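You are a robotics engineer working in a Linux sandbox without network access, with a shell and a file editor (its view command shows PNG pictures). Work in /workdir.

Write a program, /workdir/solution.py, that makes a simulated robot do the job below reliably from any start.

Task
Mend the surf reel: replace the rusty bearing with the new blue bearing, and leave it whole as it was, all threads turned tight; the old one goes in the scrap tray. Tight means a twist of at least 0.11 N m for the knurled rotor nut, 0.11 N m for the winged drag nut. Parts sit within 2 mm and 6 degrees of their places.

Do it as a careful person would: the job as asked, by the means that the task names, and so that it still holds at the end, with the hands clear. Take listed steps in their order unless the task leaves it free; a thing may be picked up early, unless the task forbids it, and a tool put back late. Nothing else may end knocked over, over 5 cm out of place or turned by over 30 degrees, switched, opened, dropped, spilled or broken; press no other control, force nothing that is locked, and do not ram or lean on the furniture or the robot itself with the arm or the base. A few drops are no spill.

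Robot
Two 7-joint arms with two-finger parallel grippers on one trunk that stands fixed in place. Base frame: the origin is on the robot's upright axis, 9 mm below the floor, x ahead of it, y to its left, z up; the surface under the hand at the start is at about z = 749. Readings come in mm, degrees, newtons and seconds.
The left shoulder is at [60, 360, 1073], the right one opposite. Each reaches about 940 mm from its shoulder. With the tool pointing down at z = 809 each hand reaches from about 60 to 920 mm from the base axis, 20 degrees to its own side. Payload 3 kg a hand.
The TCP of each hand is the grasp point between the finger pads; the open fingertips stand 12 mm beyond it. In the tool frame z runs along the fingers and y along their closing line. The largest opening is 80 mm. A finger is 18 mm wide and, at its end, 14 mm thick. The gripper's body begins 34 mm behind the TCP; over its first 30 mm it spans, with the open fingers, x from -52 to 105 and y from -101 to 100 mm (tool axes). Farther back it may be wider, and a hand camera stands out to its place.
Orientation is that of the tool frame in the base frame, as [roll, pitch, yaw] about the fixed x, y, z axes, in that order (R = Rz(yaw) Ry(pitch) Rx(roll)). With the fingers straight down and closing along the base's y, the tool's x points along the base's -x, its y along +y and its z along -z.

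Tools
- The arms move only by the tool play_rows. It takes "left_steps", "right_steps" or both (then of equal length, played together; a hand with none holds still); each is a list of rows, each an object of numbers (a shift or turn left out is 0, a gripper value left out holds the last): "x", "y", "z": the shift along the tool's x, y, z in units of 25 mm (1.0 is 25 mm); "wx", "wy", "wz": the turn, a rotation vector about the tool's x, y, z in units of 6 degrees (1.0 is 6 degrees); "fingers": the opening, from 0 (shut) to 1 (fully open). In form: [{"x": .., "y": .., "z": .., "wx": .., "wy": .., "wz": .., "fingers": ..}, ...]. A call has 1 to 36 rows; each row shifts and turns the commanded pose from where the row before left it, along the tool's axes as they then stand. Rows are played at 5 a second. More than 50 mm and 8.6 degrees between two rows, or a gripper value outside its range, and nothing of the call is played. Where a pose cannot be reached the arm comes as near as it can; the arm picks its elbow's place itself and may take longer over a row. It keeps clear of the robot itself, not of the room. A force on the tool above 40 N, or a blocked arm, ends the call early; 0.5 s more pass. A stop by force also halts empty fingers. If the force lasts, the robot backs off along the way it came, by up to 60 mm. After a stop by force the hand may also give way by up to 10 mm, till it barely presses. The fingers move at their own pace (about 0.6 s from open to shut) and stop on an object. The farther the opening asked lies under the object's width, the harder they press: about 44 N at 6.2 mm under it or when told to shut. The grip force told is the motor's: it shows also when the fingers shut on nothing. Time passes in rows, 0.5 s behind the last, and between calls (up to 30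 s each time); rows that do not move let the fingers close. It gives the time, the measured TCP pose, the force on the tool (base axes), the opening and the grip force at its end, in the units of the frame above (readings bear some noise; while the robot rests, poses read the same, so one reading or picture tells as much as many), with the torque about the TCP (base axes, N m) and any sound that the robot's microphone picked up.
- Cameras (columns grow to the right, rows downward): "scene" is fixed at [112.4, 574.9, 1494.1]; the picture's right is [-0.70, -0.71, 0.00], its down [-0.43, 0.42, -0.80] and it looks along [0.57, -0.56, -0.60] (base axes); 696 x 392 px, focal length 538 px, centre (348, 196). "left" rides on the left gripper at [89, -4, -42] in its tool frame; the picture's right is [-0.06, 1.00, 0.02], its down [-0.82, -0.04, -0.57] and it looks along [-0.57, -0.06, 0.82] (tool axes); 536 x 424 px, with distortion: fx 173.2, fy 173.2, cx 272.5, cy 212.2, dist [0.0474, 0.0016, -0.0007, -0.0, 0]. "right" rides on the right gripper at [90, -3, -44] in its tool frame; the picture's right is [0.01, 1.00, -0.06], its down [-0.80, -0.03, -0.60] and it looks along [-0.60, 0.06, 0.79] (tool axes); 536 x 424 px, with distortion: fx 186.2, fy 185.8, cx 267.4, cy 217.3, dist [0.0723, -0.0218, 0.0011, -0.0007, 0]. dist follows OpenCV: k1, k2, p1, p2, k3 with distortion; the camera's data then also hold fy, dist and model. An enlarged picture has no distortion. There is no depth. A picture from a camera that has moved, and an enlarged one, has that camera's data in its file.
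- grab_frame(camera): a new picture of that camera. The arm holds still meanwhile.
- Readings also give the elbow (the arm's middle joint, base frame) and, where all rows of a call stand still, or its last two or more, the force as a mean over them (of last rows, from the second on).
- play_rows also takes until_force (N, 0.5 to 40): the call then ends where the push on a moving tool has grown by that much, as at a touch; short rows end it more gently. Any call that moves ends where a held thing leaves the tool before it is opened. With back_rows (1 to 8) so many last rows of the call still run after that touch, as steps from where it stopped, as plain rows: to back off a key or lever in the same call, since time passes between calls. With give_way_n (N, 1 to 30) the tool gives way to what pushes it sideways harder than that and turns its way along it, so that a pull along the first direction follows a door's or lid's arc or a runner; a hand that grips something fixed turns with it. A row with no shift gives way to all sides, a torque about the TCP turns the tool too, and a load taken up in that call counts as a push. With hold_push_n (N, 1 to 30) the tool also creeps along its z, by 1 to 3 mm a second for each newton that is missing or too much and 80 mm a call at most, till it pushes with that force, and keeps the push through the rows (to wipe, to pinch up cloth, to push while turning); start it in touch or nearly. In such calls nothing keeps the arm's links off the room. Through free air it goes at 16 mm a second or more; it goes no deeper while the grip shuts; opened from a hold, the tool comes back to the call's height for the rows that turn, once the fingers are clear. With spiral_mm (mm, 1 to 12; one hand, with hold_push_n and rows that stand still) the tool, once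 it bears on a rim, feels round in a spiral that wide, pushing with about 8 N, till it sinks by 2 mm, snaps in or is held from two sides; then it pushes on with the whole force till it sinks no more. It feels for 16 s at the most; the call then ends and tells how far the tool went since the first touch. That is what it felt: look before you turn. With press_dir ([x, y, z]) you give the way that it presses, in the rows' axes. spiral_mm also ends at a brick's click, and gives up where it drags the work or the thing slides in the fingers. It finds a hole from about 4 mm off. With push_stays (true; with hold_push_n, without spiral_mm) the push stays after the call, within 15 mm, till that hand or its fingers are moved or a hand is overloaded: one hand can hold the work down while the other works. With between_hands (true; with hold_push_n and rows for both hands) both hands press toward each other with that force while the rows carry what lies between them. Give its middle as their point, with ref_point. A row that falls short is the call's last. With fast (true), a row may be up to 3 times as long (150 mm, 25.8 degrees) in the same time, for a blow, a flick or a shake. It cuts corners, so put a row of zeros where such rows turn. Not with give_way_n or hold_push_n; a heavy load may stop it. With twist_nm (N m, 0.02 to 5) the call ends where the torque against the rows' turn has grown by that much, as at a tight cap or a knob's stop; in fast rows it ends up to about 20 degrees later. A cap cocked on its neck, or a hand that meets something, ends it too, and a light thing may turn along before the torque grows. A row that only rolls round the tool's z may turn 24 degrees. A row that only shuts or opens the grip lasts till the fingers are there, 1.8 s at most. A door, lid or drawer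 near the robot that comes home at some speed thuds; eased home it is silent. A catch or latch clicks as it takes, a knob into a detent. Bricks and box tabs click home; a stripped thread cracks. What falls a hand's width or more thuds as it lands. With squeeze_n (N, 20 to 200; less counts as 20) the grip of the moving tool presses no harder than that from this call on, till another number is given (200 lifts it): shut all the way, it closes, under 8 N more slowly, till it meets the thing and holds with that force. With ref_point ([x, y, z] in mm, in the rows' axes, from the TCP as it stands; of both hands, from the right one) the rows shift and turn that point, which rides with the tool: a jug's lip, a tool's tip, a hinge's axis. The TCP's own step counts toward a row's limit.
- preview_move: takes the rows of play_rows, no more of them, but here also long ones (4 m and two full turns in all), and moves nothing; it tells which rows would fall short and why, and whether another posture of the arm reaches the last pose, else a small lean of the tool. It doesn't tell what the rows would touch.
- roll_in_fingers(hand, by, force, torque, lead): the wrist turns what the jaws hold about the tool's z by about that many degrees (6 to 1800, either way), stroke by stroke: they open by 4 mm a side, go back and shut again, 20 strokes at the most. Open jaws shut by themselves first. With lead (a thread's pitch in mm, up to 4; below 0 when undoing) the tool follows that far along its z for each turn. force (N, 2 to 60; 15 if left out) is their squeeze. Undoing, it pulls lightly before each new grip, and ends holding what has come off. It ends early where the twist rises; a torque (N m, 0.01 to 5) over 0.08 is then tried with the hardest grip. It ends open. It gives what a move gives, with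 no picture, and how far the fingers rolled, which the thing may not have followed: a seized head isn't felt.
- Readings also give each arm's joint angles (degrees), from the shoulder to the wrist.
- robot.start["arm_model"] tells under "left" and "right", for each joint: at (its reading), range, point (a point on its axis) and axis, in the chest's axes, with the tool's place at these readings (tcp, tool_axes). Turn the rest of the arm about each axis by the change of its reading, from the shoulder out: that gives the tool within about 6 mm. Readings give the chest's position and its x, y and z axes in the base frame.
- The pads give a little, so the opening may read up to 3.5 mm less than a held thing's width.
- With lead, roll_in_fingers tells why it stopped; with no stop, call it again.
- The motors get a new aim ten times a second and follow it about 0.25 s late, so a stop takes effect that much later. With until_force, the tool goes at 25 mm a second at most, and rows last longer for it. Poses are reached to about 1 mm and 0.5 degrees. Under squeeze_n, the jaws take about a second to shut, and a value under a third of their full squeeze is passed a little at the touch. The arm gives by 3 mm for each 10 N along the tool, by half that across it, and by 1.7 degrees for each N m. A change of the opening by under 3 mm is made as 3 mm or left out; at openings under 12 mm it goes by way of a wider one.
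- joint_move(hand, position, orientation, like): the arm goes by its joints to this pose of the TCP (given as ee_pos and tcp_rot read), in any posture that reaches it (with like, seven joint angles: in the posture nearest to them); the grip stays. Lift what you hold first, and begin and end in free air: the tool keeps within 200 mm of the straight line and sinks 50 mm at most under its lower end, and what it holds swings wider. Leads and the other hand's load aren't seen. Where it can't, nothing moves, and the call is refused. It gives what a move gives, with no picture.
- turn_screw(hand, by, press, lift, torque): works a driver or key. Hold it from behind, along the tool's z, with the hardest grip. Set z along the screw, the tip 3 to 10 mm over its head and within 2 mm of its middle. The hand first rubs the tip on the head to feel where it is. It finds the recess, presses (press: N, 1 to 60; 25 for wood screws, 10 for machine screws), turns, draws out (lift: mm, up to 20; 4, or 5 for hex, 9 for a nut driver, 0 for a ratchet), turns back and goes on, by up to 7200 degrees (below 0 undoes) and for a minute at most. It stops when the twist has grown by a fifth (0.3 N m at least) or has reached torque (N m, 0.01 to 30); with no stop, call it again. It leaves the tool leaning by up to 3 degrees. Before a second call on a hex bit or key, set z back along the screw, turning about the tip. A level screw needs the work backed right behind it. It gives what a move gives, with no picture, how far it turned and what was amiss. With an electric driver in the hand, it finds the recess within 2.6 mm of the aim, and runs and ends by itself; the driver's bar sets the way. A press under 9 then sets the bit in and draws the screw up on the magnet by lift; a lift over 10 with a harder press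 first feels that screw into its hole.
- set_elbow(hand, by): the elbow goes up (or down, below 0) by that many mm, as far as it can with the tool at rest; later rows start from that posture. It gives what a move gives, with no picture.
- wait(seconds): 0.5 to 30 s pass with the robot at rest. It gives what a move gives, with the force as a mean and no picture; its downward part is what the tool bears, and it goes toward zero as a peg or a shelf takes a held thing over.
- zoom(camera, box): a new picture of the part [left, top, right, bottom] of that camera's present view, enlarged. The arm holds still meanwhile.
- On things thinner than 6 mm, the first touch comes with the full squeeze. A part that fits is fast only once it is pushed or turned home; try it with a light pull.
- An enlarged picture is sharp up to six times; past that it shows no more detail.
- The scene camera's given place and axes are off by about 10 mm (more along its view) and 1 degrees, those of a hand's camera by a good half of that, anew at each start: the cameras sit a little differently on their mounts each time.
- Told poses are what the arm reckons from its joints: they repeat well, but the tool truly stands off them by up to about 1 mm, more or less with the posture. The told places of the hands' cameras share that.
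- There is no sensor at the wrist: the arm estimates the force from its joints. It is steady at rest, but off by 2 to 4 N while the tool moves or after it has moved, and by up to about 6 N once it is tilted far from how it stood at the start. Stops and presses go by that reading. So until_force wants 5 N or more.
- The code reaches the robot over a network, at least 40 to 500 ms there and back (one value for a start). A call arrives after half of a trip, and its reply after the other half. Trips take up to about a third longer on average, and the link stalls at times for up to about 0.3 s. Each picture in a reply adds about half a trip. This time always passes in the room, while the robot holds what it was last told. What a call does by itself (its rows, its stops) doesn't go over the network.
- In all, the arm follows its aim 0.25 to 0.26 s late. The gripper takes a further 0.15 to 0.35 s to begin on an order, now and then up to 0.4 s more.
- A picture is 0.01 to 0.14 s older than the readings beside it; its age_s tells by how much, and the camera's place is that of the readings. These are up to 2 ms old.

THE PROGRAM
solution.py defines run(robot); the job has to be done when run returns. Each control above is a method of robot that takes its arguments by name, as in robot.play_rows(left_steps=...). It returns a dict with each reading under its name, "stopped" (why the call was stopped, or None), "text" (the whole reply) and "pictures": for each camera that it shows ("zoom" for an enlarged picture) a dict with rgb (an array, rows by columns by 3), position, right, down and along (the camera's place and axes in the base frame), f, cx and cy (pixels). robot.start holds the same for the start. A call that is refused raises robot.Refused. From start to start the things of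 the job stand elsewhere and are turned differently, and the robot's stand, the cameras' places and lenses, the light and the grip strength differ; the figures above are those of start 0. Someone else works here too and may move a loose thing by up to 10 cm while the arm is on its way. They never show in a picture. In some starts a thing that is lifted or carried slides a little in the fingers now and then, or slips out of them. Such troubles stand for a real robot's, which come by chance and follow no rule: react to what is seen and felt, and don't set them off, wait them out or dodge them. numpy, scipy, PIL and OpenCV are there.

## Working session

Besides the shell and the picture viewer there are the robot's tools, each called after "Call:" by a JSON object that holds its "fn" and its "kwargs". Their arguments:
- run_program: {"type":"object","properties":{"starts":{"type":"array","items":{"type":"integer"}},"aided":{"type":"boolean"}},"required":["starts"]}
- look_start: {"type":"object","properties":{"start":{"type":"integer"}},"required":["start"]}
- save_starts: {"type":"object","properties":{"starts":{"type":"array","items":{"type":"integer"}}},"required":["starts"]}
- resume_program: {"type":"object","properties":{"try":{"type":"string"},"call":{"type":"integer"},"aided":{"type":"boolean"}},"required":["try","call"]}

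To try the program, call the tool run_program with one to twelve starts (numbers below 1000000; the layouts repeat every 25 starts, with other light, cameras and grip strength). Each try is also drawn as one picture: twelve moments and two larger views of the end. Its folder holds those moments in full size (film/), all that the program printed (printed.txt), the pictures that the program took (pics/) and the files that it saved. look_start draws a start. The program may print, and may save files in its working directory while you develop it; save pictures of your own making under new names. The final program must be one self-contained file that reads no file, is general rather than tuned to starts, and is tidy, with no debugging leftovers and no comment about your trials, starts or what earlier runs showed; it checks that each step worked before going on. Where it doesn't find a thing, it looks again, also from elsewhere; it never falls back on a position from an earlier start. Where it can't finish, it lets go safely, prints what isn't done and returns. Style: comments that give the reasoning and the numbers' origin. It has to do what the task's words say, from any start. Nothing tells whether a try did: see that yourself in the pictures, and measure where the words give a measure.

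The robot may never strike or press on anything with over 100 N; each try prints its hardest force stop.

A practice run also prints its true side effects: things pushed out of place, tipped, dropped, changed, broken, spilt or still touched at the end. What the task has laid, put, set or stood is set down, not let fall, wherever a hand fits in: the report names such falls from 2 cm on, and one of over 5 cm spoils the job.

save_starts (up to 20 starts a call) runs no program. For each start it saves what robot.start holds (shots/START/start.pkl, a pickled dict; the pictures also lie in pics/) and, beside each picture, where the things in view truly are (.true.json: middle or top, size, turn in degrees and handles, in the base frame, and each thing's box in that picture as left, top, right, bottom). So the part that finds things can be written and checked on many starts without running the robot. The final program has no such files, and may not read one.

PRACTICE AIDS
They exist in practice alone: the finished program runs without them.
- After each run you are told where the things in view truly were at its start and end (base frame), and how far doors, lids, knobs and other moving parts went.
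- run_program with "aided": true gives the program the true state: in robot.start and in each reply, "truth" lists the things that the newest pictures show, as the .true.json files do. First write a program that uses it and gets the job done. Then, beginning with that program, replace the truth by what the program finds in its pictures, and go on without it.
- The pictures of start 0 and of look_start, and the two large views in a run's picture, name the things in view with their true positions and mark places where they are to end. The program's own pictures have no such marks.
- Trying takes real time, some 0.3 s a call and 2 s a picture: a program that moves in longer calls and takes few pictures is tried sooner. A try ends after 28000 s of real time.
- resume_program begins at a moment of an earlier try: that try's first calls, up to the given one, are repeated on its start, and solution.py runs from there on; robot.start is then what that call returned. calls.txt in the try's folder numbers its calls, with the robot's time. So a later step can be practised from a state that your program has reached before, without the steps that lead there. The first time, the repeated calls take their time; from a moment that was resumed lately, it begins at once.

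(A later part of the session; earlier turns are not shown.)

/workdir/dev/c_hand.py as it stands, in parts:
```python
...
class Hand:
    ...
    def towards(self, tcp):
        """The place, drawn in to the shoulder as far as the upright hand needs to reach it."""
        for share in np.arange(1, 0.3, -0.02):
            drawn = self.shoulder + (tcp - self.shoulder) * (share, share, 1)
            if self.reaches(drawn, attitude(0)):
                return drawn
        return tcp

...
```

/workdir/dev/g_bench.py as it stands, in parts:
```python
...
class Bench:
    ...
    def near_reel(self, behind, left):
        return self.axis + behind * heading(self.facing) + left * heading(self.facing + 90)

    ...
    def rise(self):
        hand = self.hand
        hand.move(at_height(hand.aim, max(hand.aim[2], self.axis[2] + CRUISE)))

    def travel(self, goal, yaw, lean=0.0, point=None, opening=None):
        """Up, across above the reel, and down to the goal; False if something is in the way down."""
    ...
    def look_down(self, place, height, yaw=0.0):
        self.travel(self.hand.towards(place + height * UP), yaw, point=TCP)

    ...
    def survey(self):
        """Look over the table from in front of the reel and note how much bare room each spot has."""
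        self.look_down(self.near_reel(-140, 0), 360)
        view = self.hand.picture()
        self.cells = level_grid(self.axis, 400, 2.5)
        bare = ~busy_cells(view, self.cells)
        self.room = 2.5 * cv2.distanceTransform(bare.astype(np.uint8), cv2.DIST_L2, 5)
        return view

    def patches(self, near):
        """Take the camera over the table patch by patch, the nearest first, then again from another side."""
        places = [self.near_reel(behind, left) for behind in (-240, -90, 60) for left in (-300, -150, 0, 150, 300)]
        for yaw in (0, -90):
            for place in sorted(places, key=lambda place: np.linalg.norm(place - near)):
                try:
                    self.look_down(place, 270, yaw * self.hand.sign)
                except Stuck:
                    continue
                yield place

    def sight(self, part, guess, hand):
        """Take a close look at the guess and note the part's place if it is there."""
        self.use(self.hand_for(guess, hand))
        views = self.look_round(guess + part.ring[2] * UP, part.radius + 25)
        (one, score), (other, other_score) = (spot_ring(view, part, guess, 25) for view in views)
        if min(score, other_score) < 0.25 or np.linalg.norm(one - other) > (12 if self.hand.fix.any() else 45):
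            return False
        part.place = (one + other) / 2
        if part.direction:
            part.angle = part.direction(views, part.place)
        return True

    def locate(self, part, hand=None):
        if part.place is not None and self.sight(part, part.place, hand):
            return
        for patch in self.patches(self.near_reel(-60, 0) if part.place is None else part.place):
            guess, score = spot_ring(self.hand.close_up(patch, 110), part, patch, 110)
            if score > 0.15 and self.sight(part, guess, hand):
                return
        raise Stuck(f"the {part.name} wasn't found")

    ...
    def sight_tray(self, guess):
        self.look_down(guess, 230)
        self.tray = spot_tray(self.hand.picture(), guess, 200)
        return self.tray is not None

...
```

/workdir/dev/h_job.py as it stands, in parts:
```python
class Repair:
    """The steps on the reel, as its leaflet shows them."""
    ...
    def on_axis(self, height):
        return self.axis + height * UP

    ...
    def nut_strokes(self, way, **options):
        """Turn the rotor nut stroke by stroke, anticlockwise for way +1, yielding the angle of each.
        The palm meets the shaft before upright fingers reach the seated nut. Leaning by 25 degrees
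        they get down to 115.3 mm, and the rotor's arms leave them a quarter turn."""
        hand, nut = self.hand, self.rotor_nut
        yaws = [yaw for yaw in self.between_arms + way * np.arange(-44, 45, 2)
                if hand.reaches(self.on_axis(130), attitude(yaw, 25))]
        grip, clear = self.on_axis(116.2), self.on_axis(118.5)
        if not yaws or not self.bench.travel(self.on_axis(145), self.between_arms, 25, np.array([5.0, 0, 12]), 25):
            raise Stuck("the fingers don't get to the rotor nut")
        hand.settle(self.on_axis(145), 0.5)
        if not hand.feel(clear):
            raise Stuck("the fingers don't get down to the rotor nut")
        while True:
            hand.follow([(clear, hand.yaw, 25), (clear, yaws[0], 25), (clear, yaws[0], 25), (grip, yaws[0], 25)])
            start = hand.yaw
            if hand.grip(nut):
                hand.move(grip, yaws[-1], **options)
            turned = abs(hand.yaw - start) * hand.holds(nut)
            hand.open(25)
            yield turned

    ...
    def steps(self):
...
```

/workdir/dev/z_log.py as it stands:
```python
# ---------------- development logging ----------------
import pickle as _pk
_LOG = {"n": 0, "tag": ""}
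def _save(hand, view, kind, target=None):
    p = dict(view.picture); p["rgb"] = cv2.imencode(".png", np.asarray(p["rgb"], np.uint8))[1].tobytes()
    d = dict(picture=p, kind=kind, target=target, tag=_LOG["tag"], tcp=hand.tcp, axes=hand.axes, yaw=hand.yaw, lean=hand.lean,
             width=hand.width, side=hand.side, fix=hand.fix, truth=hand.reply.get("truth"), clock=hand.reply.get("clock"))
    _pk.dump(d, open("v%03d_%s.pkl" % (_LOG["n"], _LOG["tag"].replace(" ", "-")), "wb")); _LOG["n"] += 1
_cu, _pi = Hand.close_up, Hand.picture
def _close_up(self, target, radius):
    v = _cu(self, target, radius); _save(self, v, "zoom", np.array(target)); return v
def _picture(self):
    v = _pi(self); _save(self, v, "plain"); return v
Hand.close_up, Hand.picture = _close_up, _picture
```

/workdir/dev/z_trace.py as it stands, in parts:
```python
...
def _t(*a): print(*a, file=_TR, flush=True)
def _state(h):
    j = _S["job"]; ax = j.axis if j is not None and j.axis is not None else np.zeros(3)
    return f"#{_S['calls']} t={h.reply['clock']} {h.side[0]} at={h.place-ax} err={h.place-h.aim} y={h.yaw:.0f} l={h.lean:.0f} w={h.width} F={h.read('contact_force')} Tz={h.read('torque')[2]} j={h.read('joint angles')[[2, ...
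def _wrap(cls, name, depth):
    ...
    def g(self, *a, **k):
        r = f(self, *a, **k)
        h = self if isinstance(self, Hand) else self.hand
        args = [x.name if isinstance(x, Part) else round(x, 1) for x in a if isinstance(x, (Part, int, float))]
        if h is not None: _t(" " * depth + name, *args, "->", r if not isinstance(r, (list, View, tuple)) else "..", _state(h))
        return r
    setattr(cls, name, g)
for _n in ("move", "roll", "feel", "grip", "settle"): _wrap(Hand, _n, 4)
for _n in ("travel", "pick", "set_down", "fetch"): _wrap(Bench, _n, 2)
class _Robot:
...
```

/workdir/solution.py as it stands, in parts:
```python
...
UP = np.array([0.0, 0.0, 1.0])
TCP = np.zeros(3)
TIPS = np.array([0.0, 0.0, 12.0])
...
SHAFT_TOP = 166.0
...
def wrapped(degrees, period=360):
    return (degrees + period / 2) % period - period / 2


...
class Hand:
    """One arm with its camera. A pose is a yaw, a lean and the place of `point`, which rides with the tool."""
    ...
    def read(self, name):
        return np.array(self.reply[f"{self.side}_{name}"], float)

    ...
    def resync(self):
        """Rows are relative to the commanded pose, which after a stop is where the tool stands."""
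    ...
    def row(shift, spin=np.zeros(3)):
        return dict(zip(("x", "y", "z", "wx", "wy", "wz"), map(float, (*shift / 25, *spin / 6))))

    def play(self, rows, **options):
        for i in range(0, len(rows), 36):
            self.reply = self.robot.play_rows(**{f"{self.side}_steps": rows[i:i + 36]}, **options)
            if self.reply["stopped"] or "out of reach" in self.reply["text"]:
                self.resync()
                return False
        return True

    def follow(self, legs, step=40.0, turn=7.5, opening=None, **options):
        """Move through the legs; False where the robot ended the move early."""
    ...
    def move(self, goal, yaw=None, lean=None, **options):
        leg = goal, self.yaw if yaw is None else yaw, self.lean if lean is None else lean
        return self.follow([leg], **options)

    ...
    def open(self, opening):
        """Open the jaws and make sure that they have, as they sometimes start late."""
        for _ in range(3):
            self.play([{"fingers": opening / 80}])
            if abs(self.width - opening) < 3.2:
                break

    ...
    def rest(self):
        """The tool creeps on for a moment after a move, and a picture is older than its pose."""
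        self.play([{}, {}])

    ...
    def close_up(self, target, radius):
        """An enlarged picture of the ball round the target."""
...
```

```bash
cd /workdir; python3 - <<'E'
p='dev/g_bench.py';s=open(p).read()
s=s.replace("other_score) < 0.25","other_score) < 0.45").replace("score > 0.15 and","score > 0.3 and")
s=s.replace("self.travel(self.hand.towards(place + height * UP), yaw, point=TCP)","self.travel(self.hand.towards(place + height * UP), yaw, point=TIPS)")
s=s.replace("self.near_reel(-140, 0), 360)","self.near_reel(-140, 0), 350)").replace("place, 270, yaw","place, 260, yaw").replace("guess, 230)","guess, 220)")
open(p,'w').write(s)
p='dev/h_job.py';s=open(p).read()
s=s.replace("""        while True:
            hand.follow([(clear""","""        misses = 0
        while misses < 3:
            hand.follow([(clear""").replace("""            hand.open(25)
            yield turned""","""            misses = 0 if turned else misses + 1
            hand.open(25)
            yield turned""")
open(p,'w').write(s)
p='dev/z_trace.py';s=open(p).read()
s=s.replace("""err={h.place-h.aim} y={h.yaw:.0f} l={h.lean:.0f} w={h.width} F={h.read('contact_force')} Tz={h.read('torque')[2]} j={h.read('joint angles')[[2,3,5,6]].round()}""","""y={h.yaw:.0f} l={h.lean:.0f} w={h.width} g={h.read('grasp_force'):.0f} F={h.read('contact_force')} Tz={h.read('torque')[2]} j={h.read('joint angles')[[2,3,5,6]].round()} err={h.place-h.aim} nud={h.nudged}""")
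s=s.replace('("travel", "pick", "set_down", "fetch")','("travel", "pick", "set_down", "fetch", "lower", "sight", "sight_tray")')
s=s.replace("""            return r
        return g
def _truth""","""            if n in ("zoom", "grab_frame"): _note(r)
            return r
        return g
_SEEN = {}
def _note(r):
    names = [t["name"] for t in r.get("truth") or []]
    for t in r.get("truth") or []:
        if names.count(t["name"]) > 1 or "pawl" in t["name"]: continue
        c = np.array(t.get("centre") or t.get("top")); old = _SEEN.get(t["name"]); _SEEN[t["name"]] = c
        j = _S["job"]; ax = j.axis if j.axis is not None else np.zeros(3)
        if old is None or np.linalg.norm(c - old) > 1.9: _t("   TRUTH", r.get("clock"), t["name"], None if old is None else old - ax, "->", c - ax, t.get("yaw"), t.get("tilt"))
_sr = spot_ring
def spot_ring(view, part, guess, reach):
    f, s = _sr(view, part, guess, reach); _t("   ring", part.name, f - _S["job"].axis, round(s, 2)); return f, s
def _truth""")
open(p,'w').write(s)
E
cat > dev/e1.py <<'E'
def inspect(self,part):
    t=_LOG['tag'];_LOG['tag']='hand '+part.name;self.hand.close_up(self.hand.place+UP*part.height/2,part.radius+12);_LOG['tag']=t
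Repair.inspect=inspect
def touch_shaft(self):
    h=self.hand
    self.bench.travel(self.on_axis(SHAFT_TOP + 4), -90 * h.sign, point=TIPS, opening=0)
    h.move(self.on_axis(SHAFT_TOP-2.5),step=.5);h.rest()
    print('   touch dz %.2f'%(self.level-SHAFT_TOP),h.read('contact_force'))
Repair.touch_shaft=touch_shaft
def _dump(job,k):
    b=job.bench
    _pk.dump(dict(k=k,calls=_S['calls'],job={a:v for a,v in vars(job).items() if isinstance(v,(float,int,np.ndarray))},
      parts={a:dict(place=v.place,angle=v.angle,hold=v.hold) for a,v in vars(job).items() if isinstance(v,Part)},
      hands=[(h.side,h.fix,h.yaw,h.lean,h.point,h.first_pose,{**h.first_picture,'rgb':None}) for h in job.hands],facing=b.facing,tray=b.tray),open('state%02d.pk'%k,'wb'))
def run(robot):
    job=_S['job']=Repair(_Robot(robot));out=[]
    try:
        for k,(name,step) in enumerate(job.steps()):
            _LOG['tag']='%02d '%k+name.split()[-1];_t('=====',k,name);step();_dump(job,k+1)
            out.append('%d:%.0f'%(k,job.hand.reply['clock']))
            if k==1: print('axis',job.axis,'slack %.2f'%job.slack,job.wing,job.bench.facing,job.hand.side)
        print('ALL DONE')
    except Stuck as e: print('STUCK',name,e)
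    print(*out)
    _LOG['tag']='end'
    job.bench.rise();job.bench.survey()
E
cat > dev/mk.sh <<'E'
cd /workdir; cat dev/[a-h]_*.py dev/z_log.py dev/z_trace.py dev/${1:-e1}.py > solution.py; python3 -m py_compile solution.py && python3 -m pyflakes solution.py 2>/dev/null
E
sh dev/mk.sh; nproc
```

```text
2
```

Call:
{"fn": "run_program", "kwargs": {"starts": [0,2,4,6,7,8,9,11], "aided": true}}

```text
start 0: the program ran to its end; ended at 368 s after 270 calls; force stops 0; side effects: none; picture: runs/051_start0/film.png
truly, at the start (base frame, mm): blue bearing middle [453.0, 65.0, 754.0], turned -21.0 degrees; surf reel rotor middle [607.0, 84.0, 861.0], turned -89.0 degrees; surf reel spool middle [599.0, 84.0, 881.0], turned -89.0 degrees; winged drag nut middle [599.0, 84.0, 915.0], turned -89.0 degrees; scrap tray top [666.0, -88.0, 753.0], turned -97.0 degrees
truly, at the end (base frame, mm): blue bearing middle [453.0, 65.0, 754.0], turned -21.0 degrees; surf reel rotor middle [607.0, 84.0, 861.0], turned -89.0 degrees; red spool shim middle [599.0, 84.0, 878.0], turned -89.0 degrees; surf reel spool middle [391.0, 123.0, 773.0], turned -90.0 degrees; knurled rotor nut middle [599.0, 84.0, 861.0], turned -89.0 degrees; winged drag nut middle [479.0, 124.0, 758.0], turned 180.0 degrees; scrap tray top [666.0, -88.0, 753.0], turned -97.0 degrees; twin grip handle middle [428.0, -635.0, 764.0], turned -101.0 degrees; brass drive gear middle [428.0, -517.0, 754.0], turned -64.0 degrees; pinion gear middle [479.0, -505.0, 756.0], turned -137.0 degrees; scrap tray middle [666.0, -88.0, 760.0], turned -97.0 degrees
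axis [598.8  84.  749.1] slack 0.03 91.0 1.0 left
   touch dz 3.00 [ 0.9 -1.   2.2]
STUCK take off the shim the shim won't come off
0:21 1:41 2:235 3:274 4:285

start 2: the program ran to its end; ended at 832 s after 488 calls; force stops 0; side effects: none; picture: runs/051_start2/film.png
truly, at the start (base frame, mm): blue bearing middle [625.0, -136.0, 742.0], turned 97.0 degrees; surf reel rotor middle [755.0, -117.0, 849.0], turned -91.0 degrees; surf reel spool middle [746.0, -117.0, 869.0], turned -91.0 degrees; winged drag nut middle [746.0, -117.0, 904.0], turned 61.0 degrees; scrap tray top [743.0, -273.0, 741.0], turned -87.0 degrees; red pawl middle [723.0, 106.0, 741.0], turned 62.0 degrees; pawl spring middle [762.0, 146.0, 741.0], turned 160.0 degrees; pawl spring middle [789.0, 229.0, 741.0], turned -114.0 degrees; bronze click wheel middle [674.0, 273.0, 740.0], turned -59.0 degrees; red pawl middle [734.0, 272.0, 741.0], turned 16.0 degrees; fly reel spool middle [868.0, 170.0, 757.0], turned -89.0 degrees
truly, at the end (base frame, mm): blue bearing middle [625.0, -136.0, 742.0], turned 97.0 degrees; surf reel rotor middle [755.0, -117.0, 849.0], turned -91.0 degrees; clicker gear middle [626.0, -266.0, 740.0], turned 171.0 degrees; red spool shim middle [626.0, -66.0, 739.0], turned 177.0 degrees; surf reel spool middle [534.0, -142.0, 761.0], turned -90.0 degrees; knurled rotor nut middle [565.0, -287.0, 743.0], turned -149.0 degrees; winged drag nut middle [606.0, -196.0, 746.0], turned 0.0 degrees; scrap tray top [743.0, -273.0, 741.0], turned -87.0 degrees; scrap tray middle [743.0, -273.0, 748.0], turned -87.0 degrees; red pawl middle [723.0, 106.0, 741.0], turned 62.0 degrees
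axis [ 746.5 -117.   738.1] slack 0.10 61.0 -1.5 right
   touch dz 1.95 [0.1 0.9 1. ]
STUCK take off the rotor the rotor won't come off
0:24 1:43 2:214 3:256 4:267 5:361 6:395 7:698

start 4: the program ran to its end; ended at 368 s after 254 calls; force stops 0; side effects: none; picture: runs/051_start4/film.png
truly, at the start (base frame, mm): blue bearing middle [756.0, 271.0, 737.0], turned 171.0 degrees; surf reel rotor middle [778.0, 163.0, 844.0], turned -83.0 degrees; surf reel spool middle [770.0, 162.0, 864.0], turned -83.0 degrees; winged drag nut middle [770.0, 162.0, 898.0], turned -83.0 degrees; scrap tray top [699.0, -6.0, 736.0], turned -68.0 degrees; scrap tray middle [699.0, -6.0, 743.0], turned -68.0 degrees
truly, at the end (base frame, mm): blue bearing middle [756.0, 271.0, 737.0], turned 171.0 degrees; surf reel rotor middle [778.0, 163.0, 844.0], turned -83.0 degrees; red spool shim middle [770.0, 162.0, 862.0], turned -83.0 degrees; surf reel spool middle [614.0, 116.0, 756.0], turned -90.0 degrees; knurled rotor nut middle [770.0, 162.0, 845.0], turned -83.0 degrees; winged drag nut middle [649.0, 191.0, 741.0], turned 180.0 degrees; scrap tray top [699.0, -6.0, 736.0], turned -68.0 degrees; scrap tray middle [699.0, -6.0, 743.0], turned -68.0 degrees
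axis [769.5 161.9 732.4] slack 0.00 97.0 7.0 left
   touch dz 2.93 [ 0.9 -0.1 -0.6]
STUCK take off the shim the shim won't come off
0:23 1:45 2:232 3:272 4:283

start 6: the program ran to its end; ended at 732 s after 440 calls; force stops 0; side effects: none; picture: runs/051_start6/film.png
truly, at the start (base frame, mm): blue bearing middle [640.0, 92.0, 745.0], turned 73.0 degrees; surf reel rotor middle [538.0, 3.0, 852.0], turned -92.0 degrees; surf reel spool middle [530.0, 4.0, 872.0], turned -92.0 degrees; winged drag nut middle [530.0, 4.0, 907.0], turned 86.0 degrees; scrap tray top [476.0, -134.0, 743.0], turned -118.0 degrees; pawl spring middle [555.0, 265.0, 744.0], turned -150.0 degrees; red pawl middle [487.0, 296.0, 744.0], turned -14.0 degrees; pawl spring middle [555.0, 370.0, 744.0], turned 169.0 degrees; red pawl middle [479.0, 392.0, 744.0], turned -27.0 degrees; bronze click wheel middle [488.0, 436.0, 743.0], turned -97.0 degrees
truly, at the end (base frame, mm): blue bearing middle [640.0, 92.0, 745.0], turned 73.0 degrees; surf reel rotor middle [538.0, 3.0, 852.0], turned -92.0 degrees; clicker gear middle [300.0, -77.0, 743.0], turned 175.0 degrees; red spool shim middle [360.0, -106.0, 742.0], turned -170.0 degrees; surf reel spool middle [374.0, 44.0, 764.0], turned -90.0 degrees; knurled rotor nut middle [289.0, -19.0, 746.0], turned -168.0 degrees; winged drag nut middle [411.0, -36.0, 749.0], turned 0.0 degrees; scrap tray top [476.0, -134.0, 743.0], turned -118.0 degrees; scrap tray middle [476.0, -134.0, 751.0], turned -118.0 degrees; wooden grip middle [471.0, 495.0, 752.0], turned -120.0 degrees
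axis [530.1   3.4 739.5] slack 1.53 86.0 -2.0 right
   touch dz 1.30 [ 0.7  0.  -0.2]
STUCK take off the rotor the rotor won't come off
0:23 1:44 2:182 3:221 4:232 5:285 6:320 7:605

start 7: the program ran to its end; ended at 974 s after 523 calls; force stops 1, the hardest at 47 N; side effects: none; picture: runs/051_start7/film.png
truly, at the start (base frame, mm): blue bearing middle [615.0, -114.0, 745.0], turned 43.0 degrees; surf reel rotor middle [793.0, -79.0, 851.0], turned -85.0 degrees; surf reel spool middle [785.0, -80.0, 872.0], turned -85.0 degrees; winged drag nut middle [785.0, -80.0, 908.0], turned -112.0 degrees; scrap tray top [705.0, 85.0, 743.0], turned -166.0 degrees; scrap tray middle [705.0, 85.0, 750.0], turned -166.0 degrees; red pawl middle [721.0, 208.0, 743.0], turned 2.0 degrees; bronze click wheel middle [672.0, 314.0, 743.0], turned -89.0 degrees
truly, at the end (base frame, mm): blue bearing middle [785.0, -80.0, 861.0], turned -117.0 degrees; bearing retainer middle [597.0, 19.0, 744.0], turned -71.0 degrees; surf reel rotor middle [533.0, -138.0, 767.0], turned -88.0 degrees; clicker gear middle [605.0, -49.0, 742.0], turned -177.0 degrees; red spool shim middle [664.0, -70.0, 742.0], turned 172.0 degrees; surf reel spool middle [590.0, -208.0, 764.0], turned -90.0 degrees; knurled rotor nut middle [545.0, -70.0, 746.0], turned -153.0 degrees; winged drag nut middle [664.0, -149.0, 749.0], turned 0.0 degrees; rusty bearing middle [703.0, 84.0, 749.0], turned -93.0 degrees; scrap tray top [705.0, 85.0, 743.0], turned -166.0 degrees; scrap tray middle [705.0, 85.0, 750.0], turned -166.0 degrees
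axis [785.1 -79.7 739.7] slack 1.95 68.0 5.0 right
   touch dz 1.55 [-0.1  0.4  0.4]
STUCK fit the blue bearing the right arm can't get to [785. -80. 876.]
0:23 1:43 2:176 3:217 4:228 5:270 6:324 7:662 8:745 9:779 10:858 11:923

start 8: the program ran to its end; ended at 385 s after 273 calls; force stops 0; side effects: none; picture: runs/051_start8/film.png
truly, at the start (base frame, mm): blue bearing middle [670.0, 123.0, 746.0], turned -48.0 degrees; surf reel rotor middle [640.0, 13.0, 852.0], turned -89.0 degrees; surf reel spool middle [632.0, 13.0, 873.0], turned -89.0 degrees; winged drag nut middle [632.0, 13.0, 907.0], turned -89.0 degrees; scrap tray top [581.0, -152.0, 744.0], turned -83.0 degrees; scrap tray middle [581.0, -152.0, 751.0], turned -83.0 degrees; gear bridge middle [476.0, -456.0, 777.0], turned -46.0 degrees; red pawl middle [536.0, 300.0, 744.0], turned 27.0 degrees; red pawl middle [575.0, 341.0, 744.0], turned 19.0 degrees
truly, at the end (base frame, mm): blue bearing middle [670.0, 123.0, 746.0], turned -48.0 degrees; surf reel rotor middle [640.0, 13.0, 852.0], turned -89.0 degrees; red spool shim middle [632.0, 12.0, 870.0], turned -89.0 degrees; surf reel spool middle [468.0, -23.0, 765.0], turned -90.0 degrees; knurled rotor nut middle [632.0, 13.0, 853.0], turned -89.0 degrees; winged drag nut middle [512.0, 52.0, 750.0], turned 180.0 degrees; scrap tray top [581.0, -152.0, 744.0], turned -83.0 degrees; scrap tray middle [581.0, -152.0, 751.0], turned -83.0 degrees; brass drive gear middle [457.0, -572.0, 745.0], turned -122.0 degrees
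axis [631.8  12.5 741.4] slack 0.00 91.0 1.0 left
   touch dz 4.68 [-1.6 -0.3  2.8]
STUCK take off the shim the shim won't come off
0:24 1:47 2:241 3:284 4:295

start 9: the program ran to its end; ended at 926 s after 516 calls; force stops 1, the hardest at 47 N; side effects: none; picture: runs/051_start9/film.png
truly, at the start (base frame, mm): blue bearing middle [695.0, 79.0, 745.0], turned 93.0 degrees; surf reel rotor middle [771.0, -83.0, 851.0], turned -90.0 degrees; surf reel spool middle [762.0, -83.0, 872.0], turned -90.0 degrees; winged drag nut middle [762.0, -83.0, 907.0], turned 22.0 degrees; scrap tray top [767.0, -237.0, 743.0], turned -123.0 degrees
truly, at the end (base frame, mm): blue bearing middle [763.0, -83.0, 862.0], turned 139.0 degrees; bearing retainer middle [632.0, 15.0, 744.0], turned -77.0 degrees; surf reel rotor middle [520.0, -154.0, 767.0], turned -90.0 degrees; clicker gear middle [582.0, -53.0, 742.0], turned -159.0 degrees; red spool shim middle [641.0, -53.0, 742.0], turned -179.0 degrees; surf reel spool middle [602.0, -205.0, 764.0], turned -90.0 degrees; knurled rotor nut middle [532.0, -83.0, 746.0], turned -171.0 degrees; winged drag nut middle [642.0, -123.0, 749.0], turned 180.0 degrees; rusty bearing middle [764.0, -238.0, 749.0], turned -66.0 degrees; scrap tray top [767.0, -237.0, 743.0], turned -123.0 degrees; scrap tray middle [767.0, -237.0, 750.0], turned -123.0 degrees
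axis [762.3 -83.7 740. ] slack 1.78 23.0 0.5 right
   touch dz 0.86 [ 0.9 -1.1  1.1]
STUCK fit the blue bearing the right arm can't get to [762. -84. 876.]
0:24 1:54 2:184 3:224 4:235 5:275 6:326 7:620 8:671 9:714 10:805 11:865

start 11: the program ran to its end; ended at 762 s after 461 calls; force stops 0; side effects: none; picture: runs/051_start11/film.png
truly, at the start (base frame, mm): blue bearing middle [662.0, 402.0, 752.0], turned -20.0 degrees; surf reel rotor middle [794.0, 155.0, 859.0], turned -86.0 degrees; surf reel spool middle [786.0, 154.0, 879.0], turned -86.0 degrees; winged drag nut middle [786.0, 154.0, 915.0], turned 108.0 degrees; scrap tray top [582.0, 244.0, 751.0], turned 108.0 degrees; scrap tray middle [582.0, 244.0, 758.0], turned 108.0 degrees; red pawl middle [695.0, 434.0, 751.0], turned 34.0 degrees
truly, at the end (base frame, mm): blue bearing middle [662.0, 402.0, 752.0], turned -20.0 degrees; bearing retainer middle [786.0, 154.0, 843.0], turned -86.0 degrees; surf reel rotor middle [794.0, 155.0, 859.0], turned -85.0 degrees; clicker gear middle [676.0, 34.0, 750.0], turned -1.0 degrees; red spool shim middle [655.0, 334.0, 749.0], turned 2.0 degrees; surf reel spool middle [592.0, 105.0, 771.0], turned -90.0 degrees; knurled rotor nut middle [515.0, 145.0, 753.0], turned 35.0 degrees; winged drag nut middle [665.0, 164.0, 756.0], turned -179.0 degrees; scrap tray top [582.0, 244.0, 751.0], turned 108.0 degrees; scrap tray middle [582.0, 244.0, 758.0], turned 108.0 degrees
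axis [785.9 153.8 748.1] slack 1.45 108.0 4.5 left
   touch dz 2.32 [ 0.4  0.7 -1.8]
STUCK take off the rotor the rotor won't come off
0:24 1:51 2:195 3:234 4:245 5:317 6:347 7:634
```

```bash
cd /workdir; awk '/===== 3/,0' runs/051_start8/trace.txt | sed 's/ F=.*err/ err/' | cut -c1-170 | head -70
```

```text
===== 3 take off the spool
  travel 0.0 -> True #165 t=243.8 l at=[-140.6   -1.8  355.2] y=0 l=0 w=30.0 g=0 err=[-0.6  0.6  5.2] nud=[-0.9 -0.1 -2. ]
   TRUTH None winged drag nut [  0.2   0.5 165.6] -> [-119.8   39.5    8.6] 180.0 0
    move 1.0 0.0 -> True #170 t=253.0 l at=[ -0.4  -0.  127.9] y=1 l=0 w=70.0 g=0 err=[-0.4 -0.   5.1] nud=[-0.9 -0.1 -2. ]
    feel -> True #170 t=253.0 l at=[ -0.4  -0.  127.9] y=1 l=0 w=70.0 g=0 err=[-0.4 -0.   5.1] nud=[-0.9 -0.1 -2. ]
  travel 1.0 0.0 70 -> True #170 t=253.0 l at=[ -0.4  -0.  127.9] y=1 l=0 w=70.0 g=0 err=[-0.4 -0.   5.1] nud=[-0.9 -0.1 -2. ]
    settle 0.6 -> None #176 t=258.1 l at=[ -0.3  -0.  127.9] y=1 l=0 w=70.0 g=0 err=[-0.3 -0.   5.1] nud=[-0.6  0.1 -2. ]
    move 1.0 0.0 -> True #177 t=259.5 l at=[  0.4   0.3 112.6] y=1 l=0 w=70.0 g=0 err=[0.4 0.3 4.8] nud=[-0.6  0.1 -2. ]
    feel -> True #177 t=259.5 l at=[  0.4   0.3 112.6] y=1 l=0 w=70.0 g=0 err=[0.4 0.3 4.8] nud=[-0.6  0.1 -2. ]
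    settle 0.6 -> None #183 t=264.7 l at=[ -0.2  -0.5 113. ] y=1 l=0 w=70.0 g=0 err=[-0.2 -0.5  5.2] nud=[-1.3 -0.2 -2. ]
    grip spool 200 -> True #184 t=266.6 l at=[ -0.1  -0.3 113.1] y=1 l=0 w=54.0 g=32 err=[-0.1 -0.3  5.3] nud=[-1.3 -0.2 -2. ]
  pick spool 1.0 -> True #184 t=266.6 l at=[  0.   -0.3 107.8] y=1 l=0 w=54.0 g=32 err=[-0.1 -0.3  5.3] nud=[-1.3 -0.2 -2. ]
    move 1.0 0.0 -> True #185 t=270.1 l at=[ -0.4  -0.4 177.1] y=1 l=0 w=54.0 g=32 err=[-0.4 -0.4  5.1] nud=[-1.3 -0.2 -2. ]
    feel -> True #185 t=270.1 l at=[ -0.4  -0.4 177.1] y=1 l=0 w=54.0 g=32 err=[-0.4 -0.4  5.1] nud=[-1.3 -0.2 -2. ]
    move 0.0 0.0 -> True #187 t=280.1 l at=[-160.   -40.    19.5] y=0 l=0 w=54.0 g=32 err=[0.  0.  7.5] nud=[-1.3 -0.2 -2. ]
    feel -> True #187 t=280.1 l at=[-160.   -40.    19.5] y=0 l=0 w=54.0 g=32 err=[0.  0.  7.5] nud=[-1.3 -0.2 -2. ]
  travel 0.0 0.0 -> True #187 t=280.1 l at=[-160.   -40.    19.5] y=0 l=0 w=54.0 g=32 err=[0.  0.  7.5] nud=[-1.3 -0.2 -2. ]
    move 0.0 0.0 -> True #188 t=282.2 l at=[-160.   -40.7    5.9] y=0 l=0 w=54.0 g=32 err=[ 0.  -0.7  6.9] nud=[-1.3 -0.2 -2. ]
    feel -> True #188 t=282.2 l at=[-160.   -40.7    5.9] y=0 l=0 w=54.0 g=32 err=[ 0.  -0.7  6.9] nud=[-1.3 -0.2 -2. ]
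  lower spool 0.0 -> True #188 t=282.2 l at=[-160.   -40.7    5.9] y=0 l=0 w=54.0 g=32 err=[ 0.  -0.7  6.9] nud=[-1.3 -0.2 -2. ]
  set_down spool -> True #189 t=283.5 l at=[-160.   -40.6    6. ] y=0 l=0 w=70.0 g=0 err=[ 0.  -0.6  7. ] nud=[-1.3 -0.2 -2. ]
===== 4 feel the shaft
    move -90 0.0 -> True #192 t=290.8 l at=[  0.   -0.5 176.3] y=-90 l=0 w=0.0 g=23 err=[ 0.  -0.5  6.3] nud=[-1.3 -0.2 -2. ]
    feel -> True #192 t=290.8 l at=[  0.   -0.5 176.3] y=-90 l=0 w=0.0 g=23 err=[ 0.  -0.5  6.3] nud=[-1.3 -0.2 -2. ]
  travel -90 -> True #192 t=290.8 l at=[  0.   -0.5 176.3] y=-90 l=0 w=0.0 g=23 err=[ 0.  -0.5  6.3] nud=[-1.3 -0.2 -2. ]
    move -> True #193 t=294.1 l at=[  0.   -0.3 170.5] y=-90 l=0 w=0.0 g=23 err=[ 0.  -0.3  7. ] nud=[-1.3 -0.2 -2. ]
===== 5 take off the shim
  travel 0.0 -> True #195 t=298.6 l at=[-139.3   -2.6  355.8] y=0 l=0 w=0.0 g=23 err=[ 0.7 -0.1  5.8] nud=[-1.3 -0.2 -2. ]
   TRUTH None red spool shim None -> [  0.2  -0.5 128.6] -89.0 0
   TRUTH None surf reel spool [  0.2   0.5 131.6] -> [-163.8  -35.5   23.6] -90.0 0
   TRUTH None knurled rotor nut None -> [  0.2   0.5 111.6] -89.0 0
    move -89.0 0.0 -> True #200 t=307.4 l at=[ -0.2  -1.  142.6] y=-89 l=0 w=30.0 g=0 err=[-0.2 -1.   6.3] nud=[-1.3 -0.2 -2. ]
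    feel -> True #200 t=307.4 l at=[ -0.2  -1.  142.6] y=-89 l=0 w=30.0 g=0 err=[-0.2 -1.   6.3] nud=[-1.3 -0.2 -2. ]
  travel -89.0 0.0 30 -> True #200 t=307.4 l at=[ -0.2  -1.  142.6] y=-89 l=0 w=30.0 g=0 err=[-0.2 -1.   6.3] nud=[-1.3 -0.2 -2. ]
    settle 0.6 -> None #206 t=312.5 l at=[  0.    0.2 142.3] y=-89 l=0 w=30.0 g=0 err=[0.  0.2 6. ] nud=[-1.3  0.5 -2. ]
    move -89.0 0.0 -> True #207 t=313.7 l at=[  0.1   0.1 132.7] y=-89 l=0 w=30.0 g=0 err=[0.1 0.1 5.7] nud=[-1.3  0.5 -2. ]
    feel -> True #207 t=313.7 l at=[  0.1   0.1 132.7] y=-89 l=0 w=30.0 g=0 err=[0.1 0.1 5.7] nud=[-1.3  0.5 -2. ]
    settle 0.6 -> None #213 t=318.9 l at=[  0.    0.2 133. ] y=-89 l=0 w=30.0 g=0 err=[0.  0.2 6. ] nud=[-1.2  0.5 -2. ]
    grip shim 200 -> False #214 t=320.1 l at=[ -0.1   0.2 133. ] y=-89 l=0 w=5.5 g=32 err=[-0.1  0.2  6. ] nud=[-1.2  0.5 -2. ]
  pick shim -89.0 -> False #215 t=321.4 l at=[ -0.1   0.2 133. ] y=-89 l=0 w=29.5 g=0 err=[-0.1  0.2  6. ] nud=[-1.2  0.5 -2. ]
    move -89.0 0.0 -> True #218 t=326.5 l at=[ -0.2  -0.4 141.9] y=-89 l=0 w=29.5 g=0 err=[-0.2 -0.4  5.6] nud=[-1.2  0.5 -2. ]
    feel -> True #218 t=326.5 l at=[ -0.2  -0.4 141.9] y=-89 l=0 w=29.5 g=0 err=[-0.2 -0.4  5.6] nud=[-1.2  0.5 -2. ]
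  travel -89.0 0.0 30 -> True #218 t=326.5 l at=[ -0.2  -0.4 141.9] y=-89 l=0 w=29.5 g=0 err=[-0.2 -0.4  5.6] nud=[-1.2  0.5 -2. ]
    settle 0.6 -> None #224 t=331.7 l at=[ -0.4  -0.8 142.1] y=-89 l=0 w=29.5 g=0 err=[-0.4 -0.8  5.8] nud=[-1.2  0.  -2. ]
    move -89.0 0.0 -> True #225 t=332.9 l at=[  0.1  -0.3 133. ] y=-89 l=0 w=29.5 g=0 err=[ 0.1 -0.3  6. ] nud=[-1.2  0.  -2. ]
    feel -> True #225 t=332.9 l at=[  0.1  -0.3 133. ] y=-89 l=0 w=29.5 g=0 err=[ 0.1 -0.3  6. ] nud=[-1.2  0.  -2. ]
    settle 0.6 -> None #231 t=338.0 l at=[  0.5  -0.3 132.7] y=-89 l=0 w=29.5 g=0 err=[ 0.5 -0.3  5.7] nud=[-1.1  0.3 -2. ]
    grip shim 200 -> False #232 t=339.3 l at=[ -0.1  -0.4 132.5] y=-89 l=0 w=5.5 g=32 err=[-0.1 -0.4  5.5] nud=[-1.1  0.3 -2. ]
  pick shim -89.0 -> False #233 t=340.5 l at=[  0.   -0.3 132.6] y=-89 l=0 w=29.5 g=0 err=[ 0.  -0.3  5.6] nud=[-1.1  0.3 -2. ]
    move -89.0 0.0 -> True #236 t=345.7 l at=[ -0.1  -0.6 141.9] y=-89 l=0 w=29.5 g=0 err=[-0.1 -0.6  5.6] nud=[-1.1  0.3 -2. ]
    feel -> True #236 t=345.7 l at=[ -0.1  -0.6 141.9] y=-89 l=0 w=29.5 g=0 err=[-0.1 -0.6  5.6] nud=[-1.1  0.3 -2. ]
  travel -89.0 0.0 30 -> True #236 t=345.7 l at=[ -0.1  -0.6 141.9] y=-89 l=0 w=29.5 g=0 err=[-0.1 -0.6  5.6] nud=[-1.1  0.3 -2. ]
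    settle 0.6 -> None #242 t=350.8 l at=[  0.5   0.1 142. ] y=-89 l=0 w=29.5 g=0 err=[0.5 0.1 5.7] nud=[-1.5  0.7 -2. ]
    move -89.0 0.0 -> True #243 t=352.1 l at=[ -0.7  -0.2 132.8] y=-89 l=0 w=29.5 g=0 err=[-0.7 -0.2  5.8] nud=[-1.5  0.7 -2. ]
    feel -> True #243 t=352.1 l at=[ -0.7  -0.2 132.8] y=-89 l=0 w=29.5 g=0 err=[-0.7 -0.2  5.8] nud=[-1.5  0.7 -2. ]
    settle 0.6 -> None #249 t=357.3 l at=[  0.4  -0.6 132.8] y=-89 l=0 w=29.5 g=0 err=[ 0.4 -0.6  5.8] nud=[-0.9  0.6 -2. ]
    grip shim 200 -> False #250 t=358.8 l at=[ -0.1  -0.5 132.8] y=-89 l=0 w=5.5 g=32 err=[-0.1 -0.5  5.8] nud=[-0.9  0.6 -2. ]
  pick shim -89.0 -> False #251 t=360.0 l at=[  0.   -0.5 132.8] y=-89 l=0 w=29.5 g=0 err=[ 0.  -0.5  5.8] nud=[-0.9  0.6 -2. ]
    move -89.0 0.0 -> True #254 t=365.3 l at=[  0.4   0.1 141.8] y=-89 l=0 w=29.5 g=0 err=[0.4 0.1 5.5] nud=[-0.9  0.6 -2. ]
    feel -> True #254 t=365.3 l at=[  0.4   0.1 141.8] y=-89 l=0 w=29.5 g=0 err=[0.4 0.1 5.5] nud=[-0.9  0.6 -2. ]
  travel -89.0 0.0 30 -> True #254 t=365.3 l at=[  0.4   0.1 141.8] y=-89 l=0 w=29.5 g=0 err=[0.4 0.1 5.5] nud=[-0.9  0.6 -2. ]
    settle 0.6 -> None #260 t=370.4 l at=[  0.3  -0.  141.6] y=-89 l=0 w=29.5 g=0 err=[ 0.3 -0.   5.3] nud=[-0.9  0.9 -2. ]
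    move -89.0 0.0 -> True #261 t=371.7 l at=[  0.3  -0.1 131.9] y=-89 l=0 w=29.5 g=0 err=[ 0.3 -0.1  4.9] nud=[-0.9  0.9 -2. ]
    feel -> True #261 t=371.7 l at=[  0.3  -0.1 131.9] y=-89 l=0 w=29.5 g=0 err=[ 0.3 -0.1  4.9] nud=[-0.9  0.9 -2. ]
    settle 0.6 -> None #267 t=376.8 l at=[  0.   -0.  132.2] y=-89 l=0 w=29.5 g=0 err=[ 0.  -0.   5.2] nud=[-1.1  0.4 -2. ]
    grip shim 200 -> False #268 t=378.1 l at=[ -0.2  -0.  132.1] y=-89 l=0 w=5.5 g=32 err=[-0.2 -0.   5.1] nud=[-1.1  0.4 -2. ]
  pick shim -89.0 -> False #269 t=379.3 l at=[ -0.2  -0.  132.2] y=-89 l=0 w=29.5 g=0 err=[-0.2 -0.   5.2] nud=[-1.1  0.4 -2. ]
    move -> True #270 t=380.4 l at=[ -0.2   0.1 195.2] y=-89 l=0 w=29.5 g=0 err=[-0.2  0.1  5.2] nud=[-1.1  0.4 -2. ]
  travel 0.0 -> True #271 t=383.6 l at=[-140.6   -2.9  355.5] y=0 l=0 w=29.5 g=0 err=[-0.6 -0.4  5.5] nud=[-1.1  0.4 -2. ]
```

```bash
cd /workdir; awk '/===== 0/,/===== 3/' runs/051_start8/trace.txt | sed 's/ w=.*err/ err/' | cut -c1-140 | head -64; sed -n 1,12p runs/051_start8/calls.txt | cut -c1-400
```

```text
===== 0 find the reel
    move 0.0 0.0 -> True #1 t=3.7 r at=[ 381.  -579.5 1180.5] y=0 l=0 err=[1.  0.5 0.5] nud=[0. 0. 0.]
    move 0 0 -> True #2 t=6.1 l at=[ 628.    15.2 1033. ] y=0 l=0 err=[ 0.  -0.8  0. ] nud=[0. 0. 0.]
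   TRUTH None blue bearing None -> [670. 123. 746.] -48.0 0
   TRUTH None surf reel rotor None -> [640.  13. 852.] -89.0 0
   TRUTH None surf reel spool None -> [632.  13. 873.] -89.0 0
   TRUTH None winged drag nut None -> [632.  13. 907.] -89.0 0
   TRUTH None surf reel leaflet None -> [ 872. -125.  873.] -88.0 0
   TRUTH None brass drive gear None -> [ 457. -572.  745.] -122.0 0
    move -90 0 -> True #5 t=10.5 l at=[ 632.5    6.8 1033.5] y=-90 l=0 err=[ 0.  -0.7  0.5] nud=[0. 0. 0.]
    move -136.2 -35 -> True #8 t=14.2 l at=[ 632.7    6.2 1058.7] y=-136 l=-35 err=[ 0.2 -1.3  0.7] nud=[0. 0. 0.]
    move -180 0 -> True #11 t=17.8 l at=[ 632.     6.8 1033.8] y=-180 l=0 err=[-0.5 -0.7  0.8] nud=[0. 0. 0.]
    move -180 0 -> True #14 t=20.5 l at=[ 632.5    7.8 1048.8] y=-180 l=0 err=[-0.   0.3  0.8] nud=[0. 0. 0.]
    move -180 0 -> True #17 t=23.1 l at=[ 632.2    7.6 1158.6] y=-180 l=0 err=[-0.3  0.1  0.6] nud=[0. 0. 0.]
===== 1 find the blue bearing and the scrap tray
  travel 0.0 -> True #20 t=30.4 l at=[-139.8   -2.9  351.4] y=0 l=0 err=[ 0.2 -0.4  1.4] nud=[0. 0. 0.]
  travel 0.0 -> True #23 t=33.7 l at=[ -54.2 -162.6  220.6] y=0 l=0 err=[ 0.1 -0.7  0.6] nud=[0. 0. 0.]
   TRUTH None gear bridge None -> [-155.8 -468.5   35.6] -46.0 0
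   TRUTH None gear cover None -> [  60.2 -493.5   17.6] -81.0 0
   TRUTH None red sealed bearing None -> [ -43.8 -532.5    3.6] -52.0 0
   TRUTH None pinion gear None -> [-112.8 -543.5    6.6] -97.0 0
  sight_tray -> True #25 t=34.8 l at=[ -54.1 -162.4  221. ] y=0 l=0 err=[ 0.2 -0.5  1. ] nud=[0. 0. 0.]
  travel 0 -> True #26 t=36.7 l at=[-89.9  -1.9 260.3] y=0 l=0 err=[ 0.1 -0.3  0.3] nud=[0. 0. 0.]
   ring blue bearing [-59.9  12.    0. ] 0.02
  travel 0 -> True #29 t=39.6 l at=[ 61.2   1.4 260.7] y=0 l=0 err=[1.2 0.4 0.7] nud=[0. 0. 0.]
   ring blue bearing [ 38.  110.2   0. ] 0.97
  travel 0 -> True #32 t=42.5 l at=[ 38.6 110.1 190.9] y=0 l=0 err=[ 0.6 -0.1  0.9] nud=[0. 0. 0.]
   TRUTH None bronze click wheel None -> [-11.8 379.5   2.6] -121.0 0
   TRUTH None fly reel spool None -> [148.2 380.5  18.6] -105.0 0
    roll -180 -> True #35 t=46.2 l at=[ 38.6 110.1 191.2] y=-180 l=0 err=[ 0.6 -0.1  1.2] nud=[0. 0. 0.]
   ring blue bearing [ 38.1 110.8   0. ] 0.97
   ring blue bearing [ 39.2 110.2   0. ] 0.97
  sight blue bearing -> True #37 t=47.3 l at=[ 38.6 110.3 191.3] y=-180 l=0 err=[0.6 0.1 1.3] nud=[0. 0. 0.]
===== 2 take off the drag nut
  travel 0.0 -> True #38 t=53.0 l at=[-139.2   -2.7  351.5] y=0 l=0 err=[ 0.8 -0.2  1.5] nud=[0. 0. 0.]
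    move -89.0 0.0 -> True #43 t=60.7 l at=[  0.8  -0.8 169.9] y=-89 l=0 err=[ 0.8 -0.8  1.9] nud=[0. 0. 0.]
    feel -> True #43 t=60.7 l at=[  0.8  -0.8 169.9] y=-89 l=0 err=[ 0.8 -0.8  1.9] nud=[0. 0. 0.]
  travel -89.0 0.0 30 -> True #43 t=60.7 l at=[  0.8  -0.8 169.9] y=-89 l=0 err=[ 0.8 -0.8  1.9] nud=[0. 0. 0.]
    settle 0.6 -> None #44 t=61.5 l at=[ -0.    0.3 168.9] y=-89 l=0 err=[-0.   0.3  0.9] nud=[-0.5  0.6 -1.3]
    move -89.0 0.0 -> True #45 t=62.8 l at=[  0.4  -0.1 156.2] y=-89 l=0 err=[ 0.4 -0.1 -0.5] nud=[-0.5  0.6 -1.3]
    feel -> True #45 t=62.8 l at=[  0.4  -0.1 156.2] y=-89 l=0 err=[ 0.4 -0.1 -0.5] nud=[-0.5  0.6 -1.3]
    settle 0.6 -> None #45 t=62.8 l at=[  0.4  -0.1 156.2] y=-89 l=0 err=[ 0.4 -0.1 -0.5] nud=[-0.5  0.6 -1.3]
    grip drag nut 25 -> True #46 t=64.7 l at=[ -0.   -0.1 156.4] y=-89 l=0 err=[-0.  -0.1 -0.3] nud=[-0.5  0.6 -1.3]
  pick drag nut -89.0 -> True #46 t=64.7 l at=[ -0.   -0.  156.7] y=-89 l=0 err=[-0.  -0.1 -0.3] nud=[-0.5  0.6 -1.3]
    roll 89.0 0.2 -> True #47 t=66.3 l at=[  0.   -0.2 157. ] y=0 l=0 err=[ 0.2 -0.2 -0.3] nud=[-0.5  0.6 -1.3]
    roll -180.0 -> True #49 t=70.0 l at=[  0.6   0.5 157.7] y=-180 l=0 err=[0.5 0.5 0.4] nud=[-0.5  0.6 -1.3]
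    settle 0.8 -> None #50 t=70.9 l at=[ -0.2  -0.4 156.6] y=-180 l=0 err=[-0.2 -0.4 -0.3] nud=[-1.   0.2 -1.8]
    grip drag nut -> True #51 t=72.9 l at=[ -0.2   0.1 156.5] y=-180 l=0 err=[-0.2  0.1 -0.4] nud=[-1.   0.2 -1.8]
    roll 180.0 0.5 -> True #52 t=75.4 l at=[ -0.   -0.2 157.1] y=0 l=0 err=[ 0.3 -0.2 -0.3] nud=[-1.   0.2 -1.8]
    roll -180.0 -> True #54 t=79.1 l at=[  0.1  -0.3 157.2] y=-180 l=0 err=[ 0.1 -0.3 -0.2] nud=[-1.   0.2 -1.8]
    settle 0.8 -> None #54 t=79.1 l at=[  0.1  -0.3 157.2] y=-180 l=0 err=[ 0.1 -0.3 -0.2] nud=[-1.   0.2 -1.8]
    grip drag nut -> True #55 t=81.1 l at=[  0.1  -0.2 157. ] y=-180 l=0 err=[ 0.1 -0.2 -0.4] nud=[-1.   0.2 -1.8]
    roll 180.0 0.5 -> True #56 t=83.6 l at=[ -0.2  -0.1 158.1] y=0 l=0 err=[ 0.1 -0.1  0.2] nud=[-1.   0.2 -1.8]
    roll -180.0 -> True #58 t=87.5 l at=[ -0.2  -0.9 158.7] y=-180 l=0 err=[-0.2 -0.9  0.8] nud=[-1.   0.2 -1.8]
    settle 0.8 -> None #64 t=92.6 l at=[ -0.2   0.7 158.7] y=-180 l=0 err=[-0.2  0.7  0.8] nud=[-0.8  0.4 -2. ]
    grip drag nut -> True #65 t=94.7 l at=[  0.6   0.1 158.5] y=-180 l=0 err=[0.6 0.1 0.6] nud=[-0.8  0.4 -2. ]
    roll 180.0 0.5 -> True #66 t=97.1 l at=[ -0.5  -0.  159. ] y=0 l=0 err=[-0.2 -0.   0.6] nud=[-0.8  0.4 -2. ]
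    roll -180.0 -> True #68 t=100.8 l at=[  0.1   0.4 159.6] y=-180 l=0 err=[0.1 0.4 1.2] nud=[-0.8  0.4 -2. ]
    settle 0.8 -> None #68 t=100.8 l at=[  0.1   0.4 159.6] y=-180 l=0 err=[0.1 0.4 1.2] nud=[-0.8  0.4 -2. ]
    grip drag nut -> True #69 t=102.9 l at=[ -0.1  -0.1 159.4] y=-180 l=0 err=[-0.1 -0.1  1. ] nud=[-0.8  0.4 -2. ]
    roll 180.0 0.5 -> True #70 t=105.3 l at=[ -0.   -0.2 160. ] y=0 l=0 err=[ 0.3 -0.2  1.1] nud=[-0.8  0.4 -2. ]
    roll -180.0 -> True #72 t=109.2 l at=[  0.1   0.4 160.6] y=-180 l=0 err=[0.1 0.4 1.7] nud=[-0.8  0.4 -2. ]
    settle 0.8 -> None #76 t=112.6 l at=[ -0.2  -0.3 159.9] y=-180 l=0 err=[-0.2 -0.3  1. ] nud=[-1.  0. -2.]
    grip drag nut -> True #77 t=114.6 l at=[ -0.2   0.1 160. ] y=-180 l=0 err=[-0.2  0.1  1.1] nud=[-1.  0. -2.]
1 3.7 s play_rows
2 6.1 s play_rows
3 7.2 s play_rows
4 7.3 s zoom
5 10.5 s play_rows
6 11.6 s play_rows
7 11.7 s zoom
8 14.2 s play_rows
9 15.3 s play_rows
10 15.4 s zoom
11 17.8 s play_rows
12 18.8 s play_rows
```

```bash
cd /workdir; cat > dev/e2.py <<'E'
def run(robot):
    h=Hand(robot,'left');np.set_printoptions(precision=3)
    for yaw,lean in ((0,0),(-60,25)):
      for sh,sp in (((.14,0,0),(0,0,0)),((0,0,.04),(0,0,0)),((0,0,.06),(0,0,0)),((0,.26,0),(0,0,0)),((0,0,0),(0,0,.04)),((0,0,0),(0,0,.14)),((0,0,0),(0,.06,0))):
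        h.resync();h.move(np.array([500.,200,1000]),yaw,lean);h.rest();a=h.tcp;r=h.read('tcp_rot')
        h.play([h.row(np.array(sh,float),np.array(sp,float))]*108);h.rest()
        print(yaw,lean,sh,sp,'asked',h.aim_axes@sh,'got',(h.tcp-a)/108,wrapped(h.read('tcp_rot')-r)/108)
E
cat dev/[a-h]_*.py dev/e2.py > solution.py
```

```text
(no output)
```

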